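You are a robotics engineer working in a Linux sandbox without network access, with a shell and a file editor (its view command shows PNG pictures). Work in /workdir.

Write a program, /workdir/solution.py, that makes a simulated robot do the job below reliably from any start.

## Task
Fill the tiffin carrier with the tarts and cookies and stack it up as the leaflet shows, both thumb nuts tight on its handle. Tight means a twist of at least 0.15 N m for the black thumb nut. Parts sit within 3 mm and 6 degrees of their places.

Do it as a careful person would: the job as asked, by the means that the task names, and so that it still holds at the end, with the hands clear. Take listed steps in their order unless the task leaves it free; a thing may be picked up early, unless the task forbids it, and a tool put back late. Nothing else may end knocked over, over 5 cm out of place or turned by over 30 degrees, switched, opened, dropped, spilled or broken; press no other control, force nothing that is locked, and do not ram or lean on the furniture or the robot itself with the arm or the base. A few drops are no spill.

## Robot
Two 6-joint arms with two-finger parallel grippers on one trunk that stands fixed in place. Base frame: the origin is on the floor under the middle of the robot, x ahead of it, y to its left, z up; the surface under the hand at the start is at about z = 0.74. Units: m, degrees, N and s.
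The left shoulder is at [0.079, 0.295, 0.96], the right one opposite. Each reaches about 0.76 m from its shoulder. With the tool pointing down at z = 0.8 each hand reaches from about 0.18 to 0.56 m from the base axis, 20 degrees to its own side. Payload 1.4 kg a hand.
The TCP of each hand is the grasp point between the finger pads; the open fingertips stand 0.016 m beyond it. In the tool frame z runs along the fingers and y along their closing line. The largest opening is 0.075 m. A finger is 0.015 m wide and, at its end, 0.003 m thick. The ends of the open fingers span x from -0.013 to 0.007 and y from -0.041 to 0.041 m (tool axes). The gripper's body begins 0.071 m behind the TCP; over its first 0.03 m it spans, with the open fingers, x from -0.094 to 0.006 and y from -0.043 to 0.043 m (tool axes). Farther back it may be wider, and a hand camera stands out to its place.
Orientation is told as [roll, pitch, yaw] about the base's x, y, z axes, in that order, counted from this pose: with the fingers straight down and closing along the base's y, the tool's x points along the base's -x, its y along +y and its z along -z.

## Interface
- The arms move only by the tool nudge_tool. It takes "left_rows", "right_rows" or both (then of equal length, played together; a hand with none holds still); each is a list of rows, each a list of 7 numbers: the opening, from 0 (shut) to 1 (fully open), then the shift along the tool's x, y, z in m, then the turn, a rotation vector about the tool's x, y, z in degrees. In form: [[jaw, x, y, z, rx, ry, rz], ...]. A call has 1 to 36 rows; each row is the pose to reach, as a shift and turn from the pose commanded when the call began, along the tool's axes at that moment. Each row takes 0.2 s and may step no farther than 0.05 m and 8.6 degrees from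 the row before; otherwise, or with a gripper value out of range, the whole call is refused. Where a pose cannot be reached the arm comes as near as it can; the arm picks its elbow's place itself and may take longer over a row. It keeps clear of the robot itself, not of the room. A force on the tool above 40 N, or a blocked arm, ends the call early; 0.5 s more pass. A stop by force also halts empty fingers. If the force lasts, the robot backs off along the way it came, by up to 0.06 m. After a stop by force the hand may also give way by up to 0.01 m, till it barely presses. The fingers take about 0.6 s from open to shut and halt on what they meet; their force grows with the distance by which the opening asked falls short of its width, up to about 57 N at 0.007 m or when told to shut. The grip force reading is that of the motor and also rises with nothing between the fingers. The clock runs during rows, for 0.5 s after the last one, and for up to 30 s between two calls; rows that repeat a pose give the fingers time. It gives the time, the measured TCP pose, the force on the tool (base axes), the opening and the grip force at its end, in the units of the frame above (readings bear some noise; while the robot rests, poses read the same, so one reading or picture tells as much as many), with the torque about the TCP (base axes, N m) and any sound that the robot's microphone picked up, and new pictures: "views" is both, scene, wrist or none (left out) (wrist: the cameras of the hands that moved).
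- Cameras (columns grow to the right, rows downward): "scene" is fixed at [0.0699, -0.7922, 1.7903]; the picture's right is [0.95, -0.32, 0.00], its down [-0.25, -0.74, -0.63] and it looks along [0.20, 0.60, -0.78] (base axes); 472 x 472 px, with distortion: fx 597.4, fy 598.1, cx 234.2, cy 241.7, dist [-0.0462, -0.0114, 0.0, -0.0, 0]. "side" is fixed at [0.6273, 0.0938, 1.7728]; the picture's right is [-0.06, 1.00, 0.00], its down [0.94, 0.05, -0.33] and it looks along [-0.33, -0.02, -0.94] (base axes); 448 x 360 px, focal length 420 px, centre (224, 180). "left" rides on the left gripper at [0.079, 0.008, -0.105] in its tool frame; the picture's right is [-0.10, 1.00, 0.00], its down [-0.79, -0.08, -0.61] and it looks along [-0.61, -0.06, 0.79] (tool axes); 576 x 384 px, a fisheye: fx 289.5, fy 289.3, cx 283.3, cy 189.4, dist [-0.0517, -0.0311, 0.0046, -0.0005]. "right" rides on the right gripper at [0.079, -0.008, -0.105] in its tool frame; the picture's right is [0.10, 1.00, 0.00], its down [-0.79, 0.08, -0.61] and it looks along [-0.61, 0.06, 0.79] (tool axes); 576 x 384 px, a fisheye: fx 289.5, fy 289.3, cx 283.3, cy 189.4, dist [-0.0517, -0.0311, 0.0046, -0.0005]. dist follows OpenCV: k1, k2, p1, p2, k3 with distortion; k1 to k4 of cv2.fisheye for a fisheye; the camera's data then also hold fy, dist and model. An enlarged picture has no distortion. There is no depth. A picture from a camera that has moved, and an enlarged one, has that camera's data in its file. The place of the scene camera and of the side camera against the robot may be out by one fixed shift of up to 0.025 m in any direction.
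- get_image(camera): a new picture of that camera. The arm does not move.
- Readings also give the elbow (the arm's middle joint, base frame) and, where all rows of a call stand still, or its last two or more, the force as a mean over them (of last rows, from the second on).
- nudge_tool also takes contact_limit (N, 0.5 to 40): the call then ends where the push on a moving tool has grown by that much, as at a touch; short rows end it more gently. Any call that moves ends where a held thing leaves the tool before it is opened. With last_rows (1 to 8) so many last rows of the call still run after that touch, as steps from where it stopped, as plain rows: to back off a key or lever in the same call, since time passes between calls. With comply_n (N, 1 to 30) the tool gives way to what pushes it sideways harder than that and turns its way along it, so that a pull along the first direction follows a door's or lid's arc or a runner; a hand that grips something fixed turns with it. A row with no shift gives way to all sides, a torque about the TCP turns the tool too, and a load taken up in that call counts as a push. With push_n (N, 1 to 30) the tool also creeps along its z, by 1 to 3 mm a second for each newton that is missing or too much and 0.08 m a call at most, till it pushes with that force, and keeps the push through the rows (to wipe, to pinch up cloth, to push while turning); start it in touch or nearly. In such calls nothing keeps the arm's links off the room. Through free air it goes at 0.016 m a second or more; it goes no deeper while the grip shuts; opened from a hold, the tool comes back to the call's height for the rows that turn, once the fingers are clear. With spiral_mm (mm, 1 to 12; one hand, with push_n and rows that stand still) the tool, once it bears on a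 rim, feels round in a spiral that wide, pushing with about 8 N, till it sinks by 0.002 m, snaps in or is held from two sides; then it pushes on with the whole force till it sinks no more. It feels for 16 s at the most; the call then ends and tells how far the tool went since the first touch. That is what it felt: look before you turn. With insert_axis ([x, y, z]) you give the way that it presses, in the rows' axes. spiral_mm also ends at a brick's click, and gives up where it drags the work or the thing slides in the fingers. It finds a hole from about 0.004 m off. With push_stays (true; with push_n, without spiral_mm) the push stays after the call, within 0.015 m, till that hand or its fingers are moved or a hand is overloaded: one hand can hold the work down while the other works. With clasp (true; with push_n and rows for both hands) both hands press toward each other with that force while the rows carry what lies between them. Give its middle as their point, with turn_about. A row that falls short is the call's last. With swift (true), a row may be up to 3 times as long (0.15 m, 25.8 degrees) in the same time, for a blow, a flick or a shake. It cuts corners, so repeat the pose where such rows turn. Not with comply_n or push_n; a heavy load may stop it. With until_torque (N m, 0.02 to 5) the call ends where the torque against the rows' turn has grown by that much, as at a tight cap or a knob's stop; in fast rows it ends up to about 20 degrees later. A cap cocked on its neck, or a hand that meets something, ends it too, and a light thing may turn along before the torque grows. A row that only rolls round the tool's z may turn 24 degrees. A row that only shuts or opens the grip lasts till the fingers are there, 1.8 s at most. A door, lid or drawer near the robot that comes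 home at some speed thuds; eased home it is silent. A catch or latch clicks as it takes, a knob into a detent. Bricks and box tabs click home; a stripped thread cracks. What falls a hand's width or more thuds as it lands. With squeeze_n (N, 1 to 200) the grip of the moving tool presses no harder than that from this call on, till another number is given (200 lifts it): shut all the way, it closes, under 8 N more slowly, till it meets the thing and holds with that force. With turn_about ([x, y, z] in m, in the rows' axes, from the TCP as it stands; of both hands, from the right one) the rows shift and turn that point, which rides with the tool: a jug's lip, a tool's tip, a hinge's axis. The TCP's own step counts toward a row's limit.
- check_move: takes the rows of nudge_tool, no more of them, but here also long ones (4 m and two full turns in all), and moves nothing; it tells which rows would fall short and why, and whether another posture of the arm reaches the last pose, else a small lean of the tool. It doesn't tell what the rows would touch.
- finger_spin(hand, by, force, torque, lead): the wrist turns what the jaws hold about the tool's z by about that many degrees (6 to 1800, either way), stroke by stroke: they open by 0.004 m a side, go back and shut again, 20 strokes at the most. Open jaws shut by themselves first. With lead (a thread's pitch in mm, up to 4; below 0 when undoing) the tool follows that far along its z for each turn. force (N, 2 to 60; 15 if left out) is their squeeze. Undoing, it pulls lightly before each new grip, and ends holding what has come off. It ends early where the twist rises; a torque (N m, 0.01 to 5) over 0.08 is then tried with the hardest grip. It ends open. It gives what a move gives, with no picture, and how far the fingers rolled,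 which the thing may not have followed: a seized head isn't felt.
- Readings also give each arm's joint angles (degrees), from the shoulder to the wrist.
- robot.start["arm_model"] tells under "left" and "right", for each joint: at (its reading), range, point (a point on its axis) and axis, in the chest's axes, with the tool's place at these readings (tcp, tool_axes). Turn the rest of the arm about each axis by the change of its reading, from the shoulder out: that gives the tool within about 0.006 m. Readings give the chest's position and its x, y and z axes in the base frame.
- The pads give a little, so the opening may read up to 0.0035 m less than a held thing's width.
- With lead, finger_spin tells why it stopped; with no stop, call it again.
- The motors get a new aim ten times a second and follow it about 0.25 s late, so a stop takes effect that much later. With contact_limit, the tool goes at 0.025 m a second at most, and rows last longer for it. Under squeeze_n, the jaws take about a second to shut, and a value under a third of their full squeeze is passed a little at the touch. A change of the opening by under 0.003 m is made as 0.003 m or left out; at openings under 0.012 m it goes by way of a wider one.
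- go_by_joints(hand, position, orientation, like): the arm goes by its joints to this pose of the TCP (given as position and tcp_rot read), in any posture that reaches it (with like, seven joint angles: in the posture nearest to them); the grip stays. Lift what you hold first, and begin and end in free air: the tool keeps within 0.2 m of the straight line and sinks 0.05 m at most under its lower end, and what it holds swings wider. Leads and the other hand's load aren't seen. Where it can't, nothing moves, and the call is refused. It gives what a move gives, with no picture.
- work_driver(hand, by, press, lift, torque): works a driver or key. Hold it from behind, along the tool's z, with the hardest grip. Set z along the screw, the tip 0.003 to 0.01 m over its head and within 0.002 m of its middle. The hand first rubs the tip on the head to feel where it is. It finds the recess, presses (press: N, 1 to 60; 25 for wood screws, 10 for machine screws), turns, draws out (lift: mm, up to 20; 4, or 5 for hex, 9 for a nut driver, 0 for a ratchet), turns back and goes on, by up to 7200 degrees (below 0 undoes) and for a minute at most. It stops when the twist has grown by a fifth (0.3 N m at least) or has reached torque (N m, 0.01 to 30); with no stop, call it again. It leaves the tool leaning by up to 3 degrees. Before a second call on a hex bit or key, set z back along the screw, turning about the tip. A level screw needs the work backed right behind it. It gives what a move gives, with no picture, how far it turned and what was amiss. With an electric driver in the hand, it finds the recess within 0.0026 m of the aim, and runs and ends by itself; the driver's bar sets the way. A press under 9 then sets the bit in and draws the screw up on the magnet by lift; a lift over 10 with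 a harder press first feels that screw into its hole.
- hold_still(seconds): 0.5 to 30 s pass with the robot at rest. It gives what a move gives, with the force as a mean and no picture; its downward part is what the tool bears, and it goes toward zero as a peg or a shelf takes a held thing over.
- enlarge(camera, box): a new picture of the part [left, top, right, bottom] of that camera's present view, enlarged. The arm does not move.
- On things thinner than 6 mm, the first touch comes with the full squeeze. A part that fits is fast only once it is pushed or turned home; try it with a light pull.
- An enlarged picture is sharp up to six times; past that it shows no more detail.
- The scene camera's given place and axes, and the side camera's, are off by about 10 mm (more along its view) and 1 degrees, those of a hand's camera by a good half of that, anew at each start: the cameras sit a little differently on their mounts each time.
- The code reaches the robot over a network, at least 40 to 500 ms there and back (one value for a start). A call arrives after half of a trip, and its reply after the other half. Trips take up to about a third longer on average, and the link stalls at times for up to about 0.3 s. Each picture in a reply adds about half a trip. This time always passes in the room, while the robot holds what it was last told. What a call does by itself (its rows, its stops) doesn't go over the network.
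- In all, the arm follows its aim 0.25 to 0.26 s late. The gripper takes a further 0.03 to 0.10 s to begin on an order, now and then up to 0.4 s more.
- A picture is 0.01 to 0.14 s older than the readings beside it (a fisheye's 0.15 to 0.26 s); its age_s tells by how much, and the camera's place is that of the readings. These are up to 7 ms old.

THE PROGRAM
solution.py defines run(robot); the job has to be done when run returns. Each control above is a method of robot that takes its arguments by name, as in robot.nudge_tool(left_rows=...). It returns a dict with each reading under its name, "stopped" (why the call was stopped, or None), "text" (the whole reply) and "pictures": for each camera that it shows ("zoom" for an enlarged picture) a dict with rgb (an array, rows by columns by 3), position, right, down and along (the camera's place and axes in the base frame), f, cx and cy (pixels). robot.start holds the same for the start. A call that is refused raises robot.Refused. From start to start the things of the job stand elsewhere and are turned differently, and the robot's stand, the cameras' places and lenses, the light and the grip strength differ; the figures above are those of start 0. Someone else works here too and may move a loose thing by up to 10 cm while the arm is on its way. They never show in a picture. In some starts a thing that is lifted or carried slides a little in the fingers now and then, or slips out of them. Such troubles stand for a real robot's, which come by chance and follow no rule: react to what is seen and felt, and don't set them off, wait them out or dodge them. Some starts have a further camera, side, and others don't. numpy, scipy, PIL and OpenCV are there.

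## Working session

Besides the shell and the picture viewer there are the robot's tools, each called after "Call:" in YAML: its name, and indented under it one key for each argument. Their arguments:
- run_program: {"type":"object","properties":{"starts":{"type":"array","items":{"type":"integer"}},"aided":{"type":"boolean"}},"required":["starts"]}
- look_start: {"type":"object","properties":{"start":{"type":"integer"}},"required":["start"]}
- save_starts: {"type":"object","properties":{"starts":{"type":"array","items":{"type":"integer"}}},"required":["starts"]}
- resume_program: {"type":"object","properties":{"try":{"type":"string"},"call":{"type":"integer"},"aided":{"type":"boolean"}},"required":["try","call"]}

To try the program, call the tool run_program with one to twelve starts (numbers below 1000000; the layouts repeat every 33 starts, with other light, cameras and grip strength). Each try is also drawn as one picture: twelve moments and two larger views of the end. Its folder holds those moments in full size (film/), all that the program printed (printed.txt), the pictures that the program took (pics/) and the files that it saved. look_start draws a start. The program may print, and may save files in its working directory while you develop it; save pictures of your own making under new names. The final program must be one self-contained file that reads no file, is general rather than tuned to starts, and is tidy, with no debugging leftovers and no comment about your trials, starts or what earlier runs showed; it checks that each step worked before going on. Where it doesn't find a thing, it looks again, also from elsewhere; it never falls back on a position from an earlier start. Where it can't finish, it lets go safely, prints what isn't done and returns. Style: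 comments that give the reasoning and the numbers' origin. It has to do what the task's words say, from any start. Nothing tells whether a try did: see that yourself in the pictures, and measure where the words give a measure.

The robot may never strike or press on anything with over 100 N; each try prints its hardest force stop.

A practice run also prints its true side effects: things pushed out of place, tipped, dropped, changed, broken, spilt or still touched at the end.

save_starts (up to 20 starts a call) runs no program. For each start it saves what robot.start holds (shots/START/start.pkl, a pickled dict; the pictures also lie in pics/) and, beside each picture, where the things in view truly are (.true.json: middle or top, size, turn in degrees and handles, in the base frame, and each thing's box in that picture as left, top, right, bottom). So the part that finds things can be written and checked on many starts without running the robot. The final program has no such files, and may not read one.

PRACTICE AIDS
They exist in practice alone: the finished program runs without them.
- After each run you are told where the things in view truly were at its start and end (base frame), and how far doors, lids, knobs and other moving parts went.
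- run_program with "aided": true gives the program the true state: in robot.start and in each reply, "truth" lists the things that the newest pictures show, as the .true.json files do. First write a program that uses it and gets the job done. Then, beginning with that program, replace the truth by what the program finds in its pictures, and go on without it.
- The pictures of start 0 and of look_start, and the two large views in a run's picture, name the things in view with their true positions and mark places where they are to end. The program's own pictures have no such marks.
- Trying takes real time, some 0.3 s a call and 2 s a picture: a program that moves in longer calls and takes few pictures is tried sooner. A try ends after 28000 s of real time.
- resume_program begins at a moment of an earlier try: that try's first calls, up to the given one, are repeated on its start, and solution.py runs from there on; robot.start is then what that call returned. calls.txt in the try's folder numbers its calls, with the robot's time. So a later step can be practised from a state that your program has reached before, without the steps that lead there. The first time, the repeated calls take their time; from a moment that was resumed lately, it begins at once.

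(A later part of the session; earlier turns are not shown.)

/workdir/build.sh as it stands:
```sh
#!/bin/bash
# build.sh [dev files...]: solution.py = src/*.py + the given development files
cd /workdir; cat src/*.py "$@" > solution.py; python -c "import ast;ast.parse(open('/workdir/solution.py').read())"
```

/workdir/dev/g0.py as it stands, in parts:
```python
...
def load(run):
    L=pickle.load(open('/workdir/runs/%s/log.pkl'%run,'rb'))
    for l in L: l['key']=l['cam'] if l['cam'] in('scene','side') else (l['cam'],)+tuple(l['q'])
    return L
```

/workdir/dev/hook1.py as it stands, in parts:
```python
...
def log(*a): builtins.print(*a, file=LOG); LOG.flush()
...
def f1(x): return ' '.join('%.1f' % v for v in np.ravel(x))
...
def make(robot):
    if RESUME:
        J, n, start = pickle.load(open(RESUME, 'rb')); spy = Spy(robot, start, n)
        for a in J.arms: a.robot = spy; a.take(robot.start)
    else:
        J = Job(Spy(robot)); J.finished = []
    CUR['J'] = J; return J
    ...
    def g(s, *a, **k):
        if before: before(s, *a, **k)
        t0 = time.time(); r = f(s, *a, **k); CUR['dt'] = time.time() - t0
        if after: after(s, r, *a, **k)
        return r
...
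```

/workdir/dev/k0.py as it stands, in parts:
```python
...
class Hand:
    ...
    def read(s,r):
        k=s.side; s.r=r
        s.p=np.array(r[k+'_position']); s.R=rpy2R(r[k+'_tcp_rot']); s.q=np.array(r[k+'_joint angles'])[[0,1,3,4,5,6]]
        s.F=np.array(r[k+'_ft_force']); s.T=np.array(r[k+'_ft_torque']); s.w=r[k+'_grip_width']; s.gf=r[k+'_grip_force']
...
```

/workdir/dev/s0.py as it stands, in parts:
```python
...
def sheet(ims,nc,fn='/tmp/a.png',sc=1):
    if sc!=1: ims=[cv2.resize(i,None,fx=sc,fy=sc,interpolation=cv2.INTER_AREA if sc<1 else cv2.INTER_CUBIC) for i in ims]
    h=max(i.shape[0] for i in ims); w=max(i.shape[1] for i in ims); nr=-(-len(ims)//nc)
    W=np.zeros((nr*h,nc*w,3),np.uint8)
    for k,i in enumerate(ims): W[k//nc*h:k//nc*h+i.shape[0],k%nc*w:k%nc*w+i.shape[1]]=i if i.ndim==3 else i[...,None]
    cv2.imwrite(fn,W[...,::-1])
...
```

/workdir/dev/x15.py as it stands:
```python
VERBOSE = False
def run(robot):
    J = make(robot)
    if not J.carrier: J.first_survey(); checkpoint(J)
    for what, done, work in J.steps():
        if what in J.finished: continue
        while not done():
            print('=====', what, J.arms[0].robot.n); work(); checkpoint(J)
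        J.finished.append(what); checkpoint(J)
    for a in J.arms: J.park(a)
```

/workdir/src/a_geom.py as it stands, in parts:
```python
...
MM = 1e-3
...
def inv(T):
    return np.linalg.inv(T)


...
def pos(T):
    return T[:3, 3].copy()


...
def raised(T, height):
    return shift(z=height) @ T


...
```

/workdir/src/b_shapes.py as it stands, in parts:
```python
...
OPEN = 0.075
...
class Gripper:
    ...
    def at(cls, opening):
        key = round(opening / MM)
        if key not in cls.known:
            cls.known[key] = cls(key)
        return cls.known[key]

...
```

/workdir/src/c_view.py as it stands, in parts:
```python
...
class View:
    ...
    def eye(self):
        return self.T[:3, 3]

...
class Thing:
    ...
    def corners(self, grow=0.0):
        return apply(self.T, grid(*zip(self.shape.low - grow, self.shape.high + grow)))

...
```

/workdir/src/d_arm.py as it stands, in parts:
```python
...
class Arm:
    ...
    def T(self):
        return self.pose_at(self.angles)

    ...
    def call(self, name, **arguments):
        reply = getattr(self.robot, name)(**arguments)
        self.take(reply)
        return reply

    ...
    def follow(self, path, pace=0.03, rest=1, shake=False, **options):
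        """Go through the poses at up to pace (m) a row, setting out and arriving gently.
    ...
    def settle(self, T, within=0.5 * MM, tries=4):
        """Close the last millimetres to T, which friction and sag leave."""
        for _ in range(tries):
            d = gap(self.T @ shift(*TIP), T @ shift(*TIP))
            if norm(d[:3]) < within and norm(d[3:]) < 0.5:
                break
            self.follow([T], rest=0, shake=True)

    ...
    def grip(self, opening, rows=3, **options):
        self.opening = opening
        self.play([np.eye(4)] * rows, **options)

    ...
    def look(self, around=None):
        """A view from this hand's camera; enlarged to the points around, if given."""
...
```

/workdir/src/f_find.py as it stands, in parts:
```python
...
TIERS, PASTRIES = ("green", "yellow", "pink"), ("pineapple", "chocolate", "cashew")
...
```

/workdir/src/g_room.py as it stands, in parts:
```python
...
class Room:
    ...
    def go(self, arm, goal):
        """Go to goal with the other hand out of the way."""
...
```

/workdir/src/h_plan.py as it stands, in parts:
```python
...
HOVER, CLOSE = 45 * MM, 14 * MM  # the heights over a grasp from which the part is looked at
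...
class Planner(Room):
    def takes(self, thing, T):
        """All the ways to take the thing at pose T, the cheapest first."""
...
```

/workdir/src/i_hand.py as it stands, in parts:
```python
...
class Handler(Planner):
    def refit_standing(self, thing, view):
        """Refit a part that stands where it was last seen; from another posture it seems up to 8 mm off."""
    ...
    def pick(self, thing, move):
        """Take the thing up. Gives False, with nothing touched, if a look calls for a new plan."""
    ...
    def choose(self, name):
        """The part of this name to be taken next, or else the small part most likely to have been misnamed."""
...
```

View /tmp/a.png

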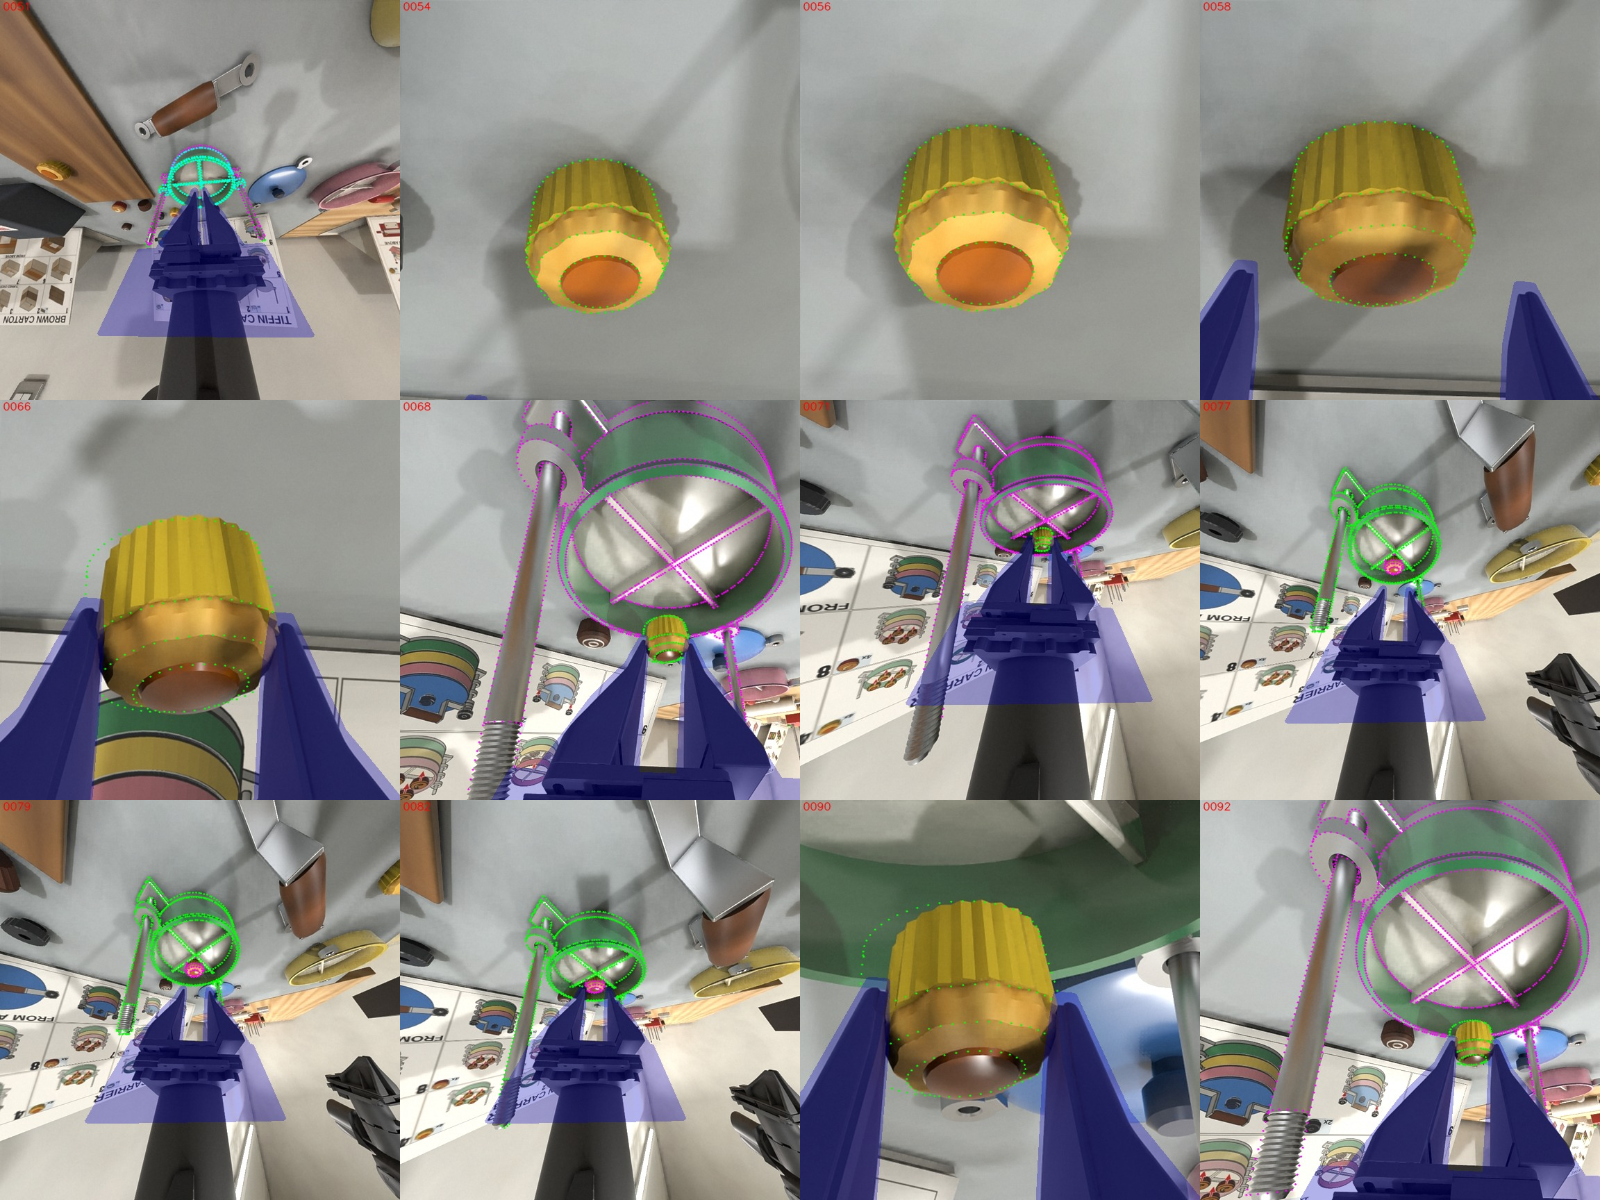

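```bash
cd /workdir && cat > dev/x16.py <<'E'
RESUME = '/workdir/runs/028_start0/ck_0051.pkl'
def run(robot):
    J = make(robot); out = []
    for name in PASTRIES:
        t = J.choose(name); m = J.takes(t, t.T)[0]; J.pick(t, m); m = [m for m in J.takes(t, t.T) if abs(m.grasp.T[2, 1]) < .01][0]; arm, g = m.arm, m.grasp
        t.T = m.start; arm.opening = g.opening; J.go(arm, raised(t.T @ g.T, CLOSE))
        for w in (28, 27, 26, 25):
            arm.follow([raised(t.T @ g.T, CLOSE)], shake=True); J.refit_standing(t, arm.look(t.corners(.01))); P = t.T @ g.T; arm.follow([P], pace=.01, shake=True); arm.settle(P)
            v0 = arm.look(t.corners(.008)); arm.grip(w * MM, rows=4, squeeze_n=4); held = inv(arm.T) @ t.T; v1 = arm.look(t.corners(.008))
            arm.follow([raised(P, .02)], pace=.01); log('      lifted', arm.width, arm.reply[arm.side + '_grip_force']); v2 = arm.look(t.at(arm.T @ held).corners(.008))
            for v in (v0, v1, v2): v.arm = None
            out.append((name, w, arm.width, t.T, arm.T @ held, v0, v1, v2))
            arm.follow([P], pace=.008); arm.grip(g.opening)
        arm.follow([raised(arm.T, .04)])
    pickle.dump([(*o[:5], *[v.__dict__ for v in o[5:]]) for o in out], open('sq.pkl', 'wb'))
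E
./build.sh dev/hook0.py dev/hook1.py dev/x16.py; ls runs/028_start0/ck* | head -3; sed -n '49,53p' runs/028_start0/calls.txt | cut -c1-150
```

```text
runs/028_start0/ck_0030.pkl
runs/028_start0/ck_0051.pkl
runs/028_start0/ck_0077.pkl
49 157.2 s nudge_tool
50 161.2 s nudge_tool
51 161.4 s enlarge
52 170.3 s nudge_tool
53 177.9 s nudge_tool
```

Call:
resume_program:
  try: "028_start0"
  call: 51

```text
start 0: the program ran to its end; ended at 524 s after 177 calls; force stops 0; side effects: tiffin chocolate1 broken; tiffin cashew0 broken; picture: runs/029_start0/film.png
truly, at the start (base frame, m): tiffin carrier base middle [0.44, 0.05, 0.803], turned -90.0 degrees; green tiffin tier middle [0.304, 0.433, 0.755], turned 18.0 degrees; baked pineapple tart middle [0.394, -0.184, 0.759], turned 106.0 degrees; baked pineapple tart middle [0.228, -0.188, 0.751], turned -98.0 degrees; baked pineapple tart middle [0.243, 0.108, 0.751], turned -37.0 degrees; baked pineapple tart middle [0.553, -0.034, 0.751], turned 155.0 degrees; yellow tiffin tier middle [0.262, 0.234, 0.755], turned -75.0 degrees; chocolate tart middle [0.506, -0.097, 0.754], turned -96.0 degrees; chocolate tart middle [0.554, 0.081, 0.751], turned -48.0 degrees; chocolate tart middle [0.627, -0.234, 0.751], turned 127.0 degrees; chocolate tart middle [0.33, -0.331, 0.751], turned -125.0 degrees; pink tiffin tier middle [0.497, 0.372, 0.755], turned 0.0 degrees; cashew cookie middle [0.253, -0.009, 0.751], turned 142.0 degrees; cashew cookie middle [0.51, -0.17, 0.751], turned 29.0 degrees; cashew cookie middle [0.276, -0.278, 0.751], turned 82.0 degrees; cashew cookie middle [0.27, -0.337, 0.751], turned -170.0 degrees
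truly, at the end (base frame, m): tiffin carrier base middle [0.44, 0.05, 0.803], turned -90.0 degrees; green tiffin tier middle [0.44, 0.05, 0.763], turned -90.0 degrees; baked pineapple tart middle [0.394, -0.184, 0.759], turned 106.0 degrees; baked pineapple tart middle [0.228, -0.188, 0.751], turned -98.0 degrees; baked pineapple tart middle [0.243, 0.108, 0.751], turned -37.0 degrees; baked pineapple tart middle [0.555, -0.03, 0.751], turned 154.0 degrees; yellow tiffin tier middle [0.262, 0.234, 0.755], turned -75.0 degrees; chocolate tart middle [0.506, -0.097, 0.754], turned -96.0 degrees; chocolate tart middle [0.551, 0.085, 0.751], turned -50.0 degrees; chocolate tart middle [0.627, -0.234, 0.751], turned 127.0 degrees; chocolate tart middle [0.33, -0.331, 0.751], turned -125.0 degrees; pink tiffin tier middle [0.497, 0.372, 0.755], turned 0.0 degrees; cashew cookie middle [0.25, -0.007, 0.751], turned 142.0 degrees; cashew cookie middle [0.51, -0.17, 0.751], turned 29.0 degrees; cashew cookie middle [0.276, -0.278, 0.751], turned 82.0 degrees; cashew cookie middle [0.27, -0.337, 0.751], turned -170.0 degrees
```

```bash
cd /workdir/runs/029_start0 && grep "grip\|lifted\|pick\|fit\|\[" log.txt | cut -c1-150; grep "grip 0.0" ../028_start0/log.txt | tail -12
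```

```text
 51 pick pineapple at 552.4 -36.0 740.0 lean 0 right cost 0.4 yaw 30 tilt 30 -> False
   57 fit pineapple 0.64 d -0.1 1.0 1.8 0.1 0.0 0.0
   64 grip 28.0 -> 28.1 F 1.4
      lifted 0.0281 0.8
   69 grip 41.4 -> 41.2 F 0.0
   71 fit pineapple 0.63 d -1.1 -0.7 1.6 0.2 0.1 0.0
  [78 nudge_tool] stopped in row 4 (right hand): the held thing left the tool; the commanded pose is now the measured one
   78 grip 27.0 -> 26.7 F 1.5
      lifted 0.0267 1.9
   83 grip 41.4 -> 41.9 F 0.2
   85 fit pineapple 0.65 d 0.3 1.7 1.7 -0.0 -0.1 -0.0
   92 grip 26.0 -> 26.5 F 2.5
      lifted 0.0265 2.4
   97 grip 41.4 -> 41.4 F 0.1
   99 fit pineapple 0.63 d 1.4 0.9 1.6 -0.0 -0.1 -0.0
  [103 nudge_tool] stopped in row 4 (right hand): the held thing left the tool; the commanded pose is now the measured one
   103 grip 25.0 -> 23.2 F 6.5
      lifted 0.0232 6.2
   108 grip 41.4 -> 41.2 F 0.1
 109 pick chocolate at 554.1 79.2 740.0 lean 0 right cost 0.5 yaw 60 tilt 40 -> False
   114 fit chocolate 0.54 d 2.8 5.1 1.2 -0.9 -0.1 -0.0
  [121 nudge_tool] stopped in row 4 (right hand): the held thing left the tool; the commanded pose is now the measured one
   121 grip 28.0 -> 27.9 F 0.1
      lifted 0.0279 0.0
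   126 grip 41.4 -> 40.9 F 0.0
   128 fit chocolate 0.65 d 1.9 4.1 0.6 0.8 -0.3 0.0
   135 grip 27.0 -> 26.0 F 0.8
      lifted 0.026 0.6
   140 grip 41.4 -> 41.0 F 0.0
   142 fit chocolate 0.58 d -0.3 2.2 0.5 0.1 0.1 0.0
   149 grip 26.0 -> 25.2 F 0.9
      lifted 0.0252 0.6
   154 grip 41.4 -> 41.2 F 0.1
   156 fit chocolate 0.60 d -0.4 1.7 0.8 0.6 -0.1 0.0
  [162 nudge_tool] stopped in row 4 (right hand): the held thing left the tool; the commanded pose is now the measured one
   162 grip 25.0 -> 25.3 F 0.2
      lifted 0.0253 0.2
   167 grip 41.4 -> 41.3 F 0.0
 168 pick cashew at 251.9 -7.2 740.0 lean 0 right cost 0.4 yaw 60 tilt 10 -> False
   173 fit cashew 0.67 d 0.1 1.5 2.1 0.7 -0.3 -0.0
   180 grip 28.0 -> 26.7 F 1.0
      lifted 0.0267 1.7
   185 grip 41.4 -> 41.9 F 0.1
   187 fit cashew 0.69 d -0.4 1.5 2.2 0.7 -0.2 0.0
  [194 nudge_tool] stopped in row 3 (right hand): the held thing left the tool; the commanded pose is now the measured one
   194 grip 27.0 -> 26.5 F 1.5
      lifted 0.0265 2.0
   199 grip 41.4 -> 41.4 F 0.1
   201 fit cashew 0.67 d -0.5 3.2 2.4 0.7 -0.1 0.0
  [208 nudge_tool] stopped in row 4 (right hand): the held thing left the tool; the commanded pose is now the measured one
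   208 grip 26.0 -> 23.8 F 5.3
      lifted 0.0262 0.1
   213 grip 41.4 -> 41.2 F 0.1
   215 fit cashew 0.36 d -0.9 -1.1 0.1 0.3 -0.2 -0.0
   222 grip 25.0 -> 25.2 F 0.1
      lifted 0.0252 0.0
   227 grip 41.4 -> 41.2 F 0.0
   320 grip 0.0 -> 24.6 F 3.5
   350 grip 0.0 -> 22.7 F 6.7
   372 grip 0.0 -> 23.9 F 5.3
   403 grip 0.0 -> 2.0 F 57.5
   432 grip 0.0 -> 23.9 F 5.1
   455 grip 0.0 -> 24.8 F 3.8
   481 grip 0.0 -> 23.4 F 6.3
   499 grip 0.0 -> 23.7 F 5.1
   524 grip 0.0 -> 23.9 F 5.3
   547 grip 0.0 -> 20.4 F 1.7
   576 grip 0.0 -> 21.7 F 2.6
   601 grip 0.0 -> 21.3 F 2.1
```

```bash
cd /workdir/runs/029_start0 && python - <<'E'
exec(open('/workdir/dev/s0.py').read())
D=pickle.load(open('sq.pkl','rb')); ims=[]
for o in D:
    for d in o[5:7]:
        im=cv2.resize(d['rgb'],(250,250)); cv2.putText(im,'%s %d %.1f'%(o[0][:4],o[1],o[2]*1000),(4,14),0,.5,(255,0,0),1); ims.append(im)
sheet(ims,8)
E
```

```text
(no output)
```

View /tmp/a.png

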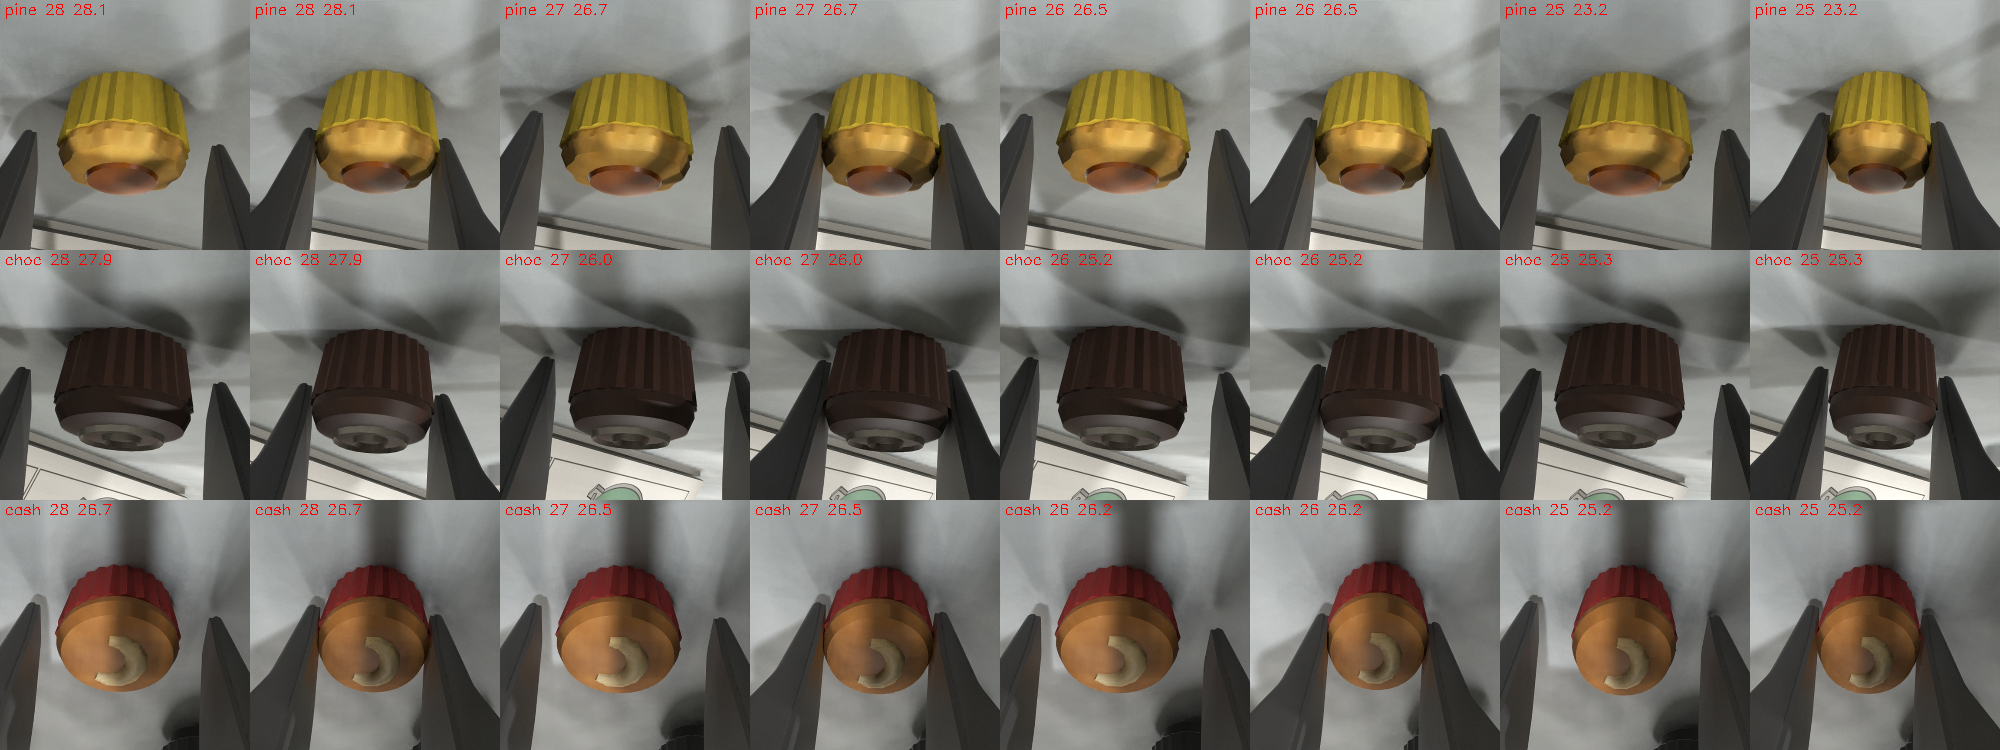

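```bash
cd /workdir && cat > dev/x16.py <<'E'
RESUME = '/workdir/runs/028_start0/ck_0051.pkl'
def run(robot):
    J = make(robot); I = np.eye(4)
    def rows(arm, ws, **k):
        arm.call('nudge_tool', **{arm.side + '_rows': [[w * MM / OPEN, 0, 0, 0, 0, 0, 0] for w in ws]}, **k)
        return '%.1f/%.1f%s' % (arm.width * 1000, arm.reply[arm.side + '_grip_force'], '!' if arm.reply['stopped'] else '')
    methods = [('sq1', lambda a: rows(a, [0] * 4, squeeze_n=1)), ('sq2', lambda a: rows(a, [0] * 4, squeeze_n=2)),
               ('pre32 sq1', lambda a: rows(a, [32] * 2, squeeze_n=1) and rows(a, [0] * 4, squeeze_n=1)),
               ('steps sq200', lambda a: rows(a, [32.5, 32.5, 32.5, 29.4, 29.4, 29.4, 26.3, 26.3, 26.3], squeeze_n=200)),
               ('steps sq3', lambda a: rows(a, [32.5, 32.5, 32.5, 29.4, 29.4, 29.4, 26.3, 26.3, 26.3], squeeze_n=3)),
               ('ramp sq200', lambda a: rows(a, [32, 32, *np.linspace(32, 26.3, 14)], squeeze_n=200)),
               ('pos26 sq1', lambda a: rows(a, [26] * 4, squeeze_n=1))]
    T = [t for t in J.loose if t.kind == 'pastry' and t.doubt < .2 and t.T[0, 3] > .24 and t.T[1, 3] < .05]
    for t, (tag, f) in zip(T, methods):
        m = J.takes(t, t.T)[0]; J.pick(t, m); m = [m for m in J.takes(t, t.T) if abs(m.grasp.T[2, 1]) < .01][0]; arm, g = m.arm, m.grasp
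        t.T = m.start; arm.opening = g.opening; J.go(arm, raised(t.T @ g.T, CLOSE))
        J.refit_standing(t, arm.look(t.corners(.01))); P = t.T @ g.T; arm.follow([P], pace=.01, shake=True); arm.settle(P); out = []
        for k in range(20):
            out.append(f(arm)); rows(arm, [38 + k % 4] * 2)
        log('RES', tag, t.name, f1(pos(t.T) * 1000), ' '.join(out)); J.refit_standing(t, arm.look(t.corners(.01)))
        arm.follow([raised(arm.T, .04)])
E
./build.sh dev/hook0.py dev/hook1.py dev/x16.py
```

```text
(no output)
```

Call:
resume_program:
  try: "028_start0"
  call: 51

```text
start 0: the program ran to its end; ended at 958 s after 372 calls; force stops 0; side effects: tiffin chocolate2 broken; tiffin cashew0 broken; tiffin cashew3 broken; picture: runs/030_start0/film.png
truly, at the start (base frame, m): tiffin carrier base middle [0.44, 0.05, 0.803], turned -90.0 degrees; green tiffin tier middle [0.304, 0.433, 0.755], turned 18.0 degrees; baked pineapple tart middle [0.394, -0.184, 0.759], turned 106.0 degrees; baked pineapple tart middle [0.228, -0.188, 0.751], turned -98.0 degrees; baked pineapple tart middle [0.243, 0.108, 0.751], turned -37.0 degrees; baked pineapple tart middle [0.553, -0.034, 0.751], turned 155.0 degrees; yellow tiffin tier middle [0.262, 0.234, 0.755], turned -75.0 degrees; chocolate tart middle [0.506, -0.097, 0.754], turned -96.0 degrees; chocolate tart middle [0.554, 0.081, 0.751], turned -48.0 degrees; chocolate tart middle [0.627, -0.234, 0.751], turned 127.0 degrees; chocolate tart middle [0.33, -0.331, 0.751], turned -125.0 degrees; pink tiffin tier middle [0.497, 0.372, 0.755], turned 0.0 degrees; cashew cookie middle [0.253, -0.009, 0.751], turned 142.0 degrees; cashew cookie middle [0.51, -0.17, 0.751], turned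 29.0 degrees; cashew cookie middle [0.276, -0.278, 0.751], turned 82.0 degrees; cashew cookie middle [0.27, -0.337, 0.751], turned -170.0 degrees
truly, at the end (base frame, m): tiffin carrier base middle [0.44, 0.05, 0.803], turned -90.0 degrees; green tiffin tier middle [0.44, 0.05, 0.763], turned -90.0 degrees; baked pineapple tart middle [0.394, -0.184, 0.759], turned 106.0 degrees; baked pineapple tart middle [0.228, -0.188, 0.751], turned -98.0 degrees; baked pineapple tart middle [0.243, 0.108, 0.751], turned -37.0 degrees; baked pineapple tart middle [0.553, -0.033, 0.751], turned 154.0 degrees; yellow tiffin tier middle [0.262, 0.234, 0.755], turned -75.0 degrees; chocolate tart middle [0.505, -0.097, 0.754], turned -96.0 degrees; chocolate tart middle [0.554, 0.081, 0.751], turned -48.0 degrees; chocolate tart middle [0.628, -0.234, 0.751], turned 127.0 degrees; chocolate tart middle [0.33, -0.331, 0.751], turned -125.0 degrees; pink tiffin tier middle [0.497, 0.372, 0.755], turned 0.0 degrees; cashew cookie middle [0.252, -0.009, 0.751], turned 142.0 degrees; cashew cookie middle [0.51, -0.17, 0.751], turned 29.0 degrees; cashew cookie middle [0.276, -0.278, 0.751], turned 82.0 degrees; cashew cookie middle [0.27, -0.337, 0.751], turned -170.0 degrees
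```

```bash
cd /workdir/runs/030_start0 && grep -A1 "RES" log.txt | cut -c1-350
```

```text
RES sq1 chocolate 328.0 -331.0 741.0 28.1/1.0 25.8/3.0 27.0/1.1 28.1/0.6 28.3/0.7 28.4/0.9 27.6/1.4 27.0/1.5 28.1/0.6 24.6/3.3 24.2/4.4 27.4/1.3 25.9/2.4 24.5/4.2 28.6/0.1 27.9/0.9 28.0/1.2 28.1/0.8 24.4/4.3 27.6/1.5
   102 fit chocolate 0.76 d -0.1 -0.1 0.9 -0.3 0.1 -0.0
--
RES sq2 chocolate 494.9 -95.3 754.7 24.5/4.5 25.1/3.2 23.2/5.6 24.9/3.0 26.3/2.0 26.6/1.1 26.0/1.6 24.9/2.8 24.6/2.8 26.0/1.9 23.9/4.1 23.9/4.4 26.3/2.2 24.9/2.9 23.9/3.6 24.6/3.5 24.4/3.9 26.6/1.0 26.0/1.6 24.8/2.9
   153 fit chocolate 0.73 d 0.2 -0.1 -0.2 0.1 2.0 -0.1
--
RES pre32 sq1 pineapple 554.3 -31.7 741.3 27.9/1.1 28.1/1.1 28.1/1.2 27.4/0.4 23.9/4.8 25.3/2.7 26.7/1.5 27.9/0.8 28.0/0.8 28.1/0.6 26.6/2.1 26.9/1.7 28.0/1.3 28.1/1.0 27.2/1.6 27.4/0.8 23.9/5.2 25.5/2.8 23.9/4.6 27.2/1.4
   224 fit pineapple 0.68 d -0.1 0.2 1.9 0.0 -0.2 0.0
--
RES steps sq200 chocolate 626.7 -235.9 741.3 25.8/2.7! 26.5/1.0 26.6/0.3 25.2/1.9! 26.5/1.2! 26.5/1.0 25.1/2.3! 26.2/1.5! 26.5/0.8! 24.6/6.6! 26.5/0.1 26.5/0.1 26.5/0.2 26.5/0.0 26.5/0.0 26.5/0.1 26.5/0.0 26.5/0.0 26.5/0.0 26.5/0.0
   275 fit chocolate 0.48 d 4.6 1.8 -0.7 -0.0 -0.0 -0.0
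--
RES steps sq3 cashew 250.5 -2.9 742.3 26.5/1.9 25.2/3.4 25.8/2.7! 26.5/1.0 25.1/3.0 24.8/3.1 26.2/0.0 26.2/0.0 27.3/0.0 27.3/0.0 24.5/0.3 24.8/0.1 26.9/0.0 27.0/0.1 25.1/0.0 25.1/0.1 25.1/0.1 27.0/0.2 25.1/0.0 25.1/0.1
   326 fit cashew 0.38 d 1.4 1.2 0.3 0.3 -0.0 -0.0
--
RES ramp sq200 cashew 267.2 -337.9 740.7 26.6/2.1 25.9/2.3 25.8/1.8 27.7/0.1 25.8/0.1 25.8/0.5 25.9/1.0 25.9/0.6 26.0/0.5 26.0/0.2 26.0/0.3 26.0/0.3 26.2/0.0 26.2/0.2 26.3/0.6 26.3/0.4 26.5/0.7 26.5/0.0 26.5/0.5 26.5/0.3
   373 fit cashew 0.39 d 2.3 -0.3 -2.1 0.2 -0.3 -0.0
--
RES pos26 sq1 cashew 273.9 -277.7 741.2 25.1/3.6! 28.3/0.7 27.4/1.6 26.9/1.9 28.1/0.9 28.1/0.9 25.8/2.4! 27.2/1.5 28.1/0.3 28.4/0.5 25.8/2.4! 27.2/1.3 28.3/0.9 28.4/0.8 25.9/2.0! 28.1/1.0 28.1/0.9 28.3/0.6 27.6/1.1 27.7/1.2
   422 fit cashew 0.73 d 0.1 0.1 1.0 -0.2 -0.2 0.0
```

```bash
cd /workdir; ls; cat build.sh; wc -l src/*.py dev/hook*.py dev/x15.py
```

```text
build.sh
dev
pics
runs
shots
solution.py
src
start0
#!/bin/bash
# build.sh [dev files...]: solution.py = src/*.py + the given development files
cd /workdir; cat src/*.py "$@" > solution.py; python -c "import ast;ast.parse(open('/workdir/solution.py').read())"
   115 src/a_geom.py
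   212 src/b_shapes.py
   243 src/c_view.py
   200 src/d_arm.py
    77 src/e_grasp.py
   412 src/f_find.py
   142 src/g_room.py
    90 src/h_plan.py
   168 src/i_hand.py
   115 src/j_job.py
   193 src/k_nuts.py
    29 dev/hook0.py
    80 dev/hook0_old.py
    64 dev/hook1.py
    10 dev/x15.py
  2150 total
```

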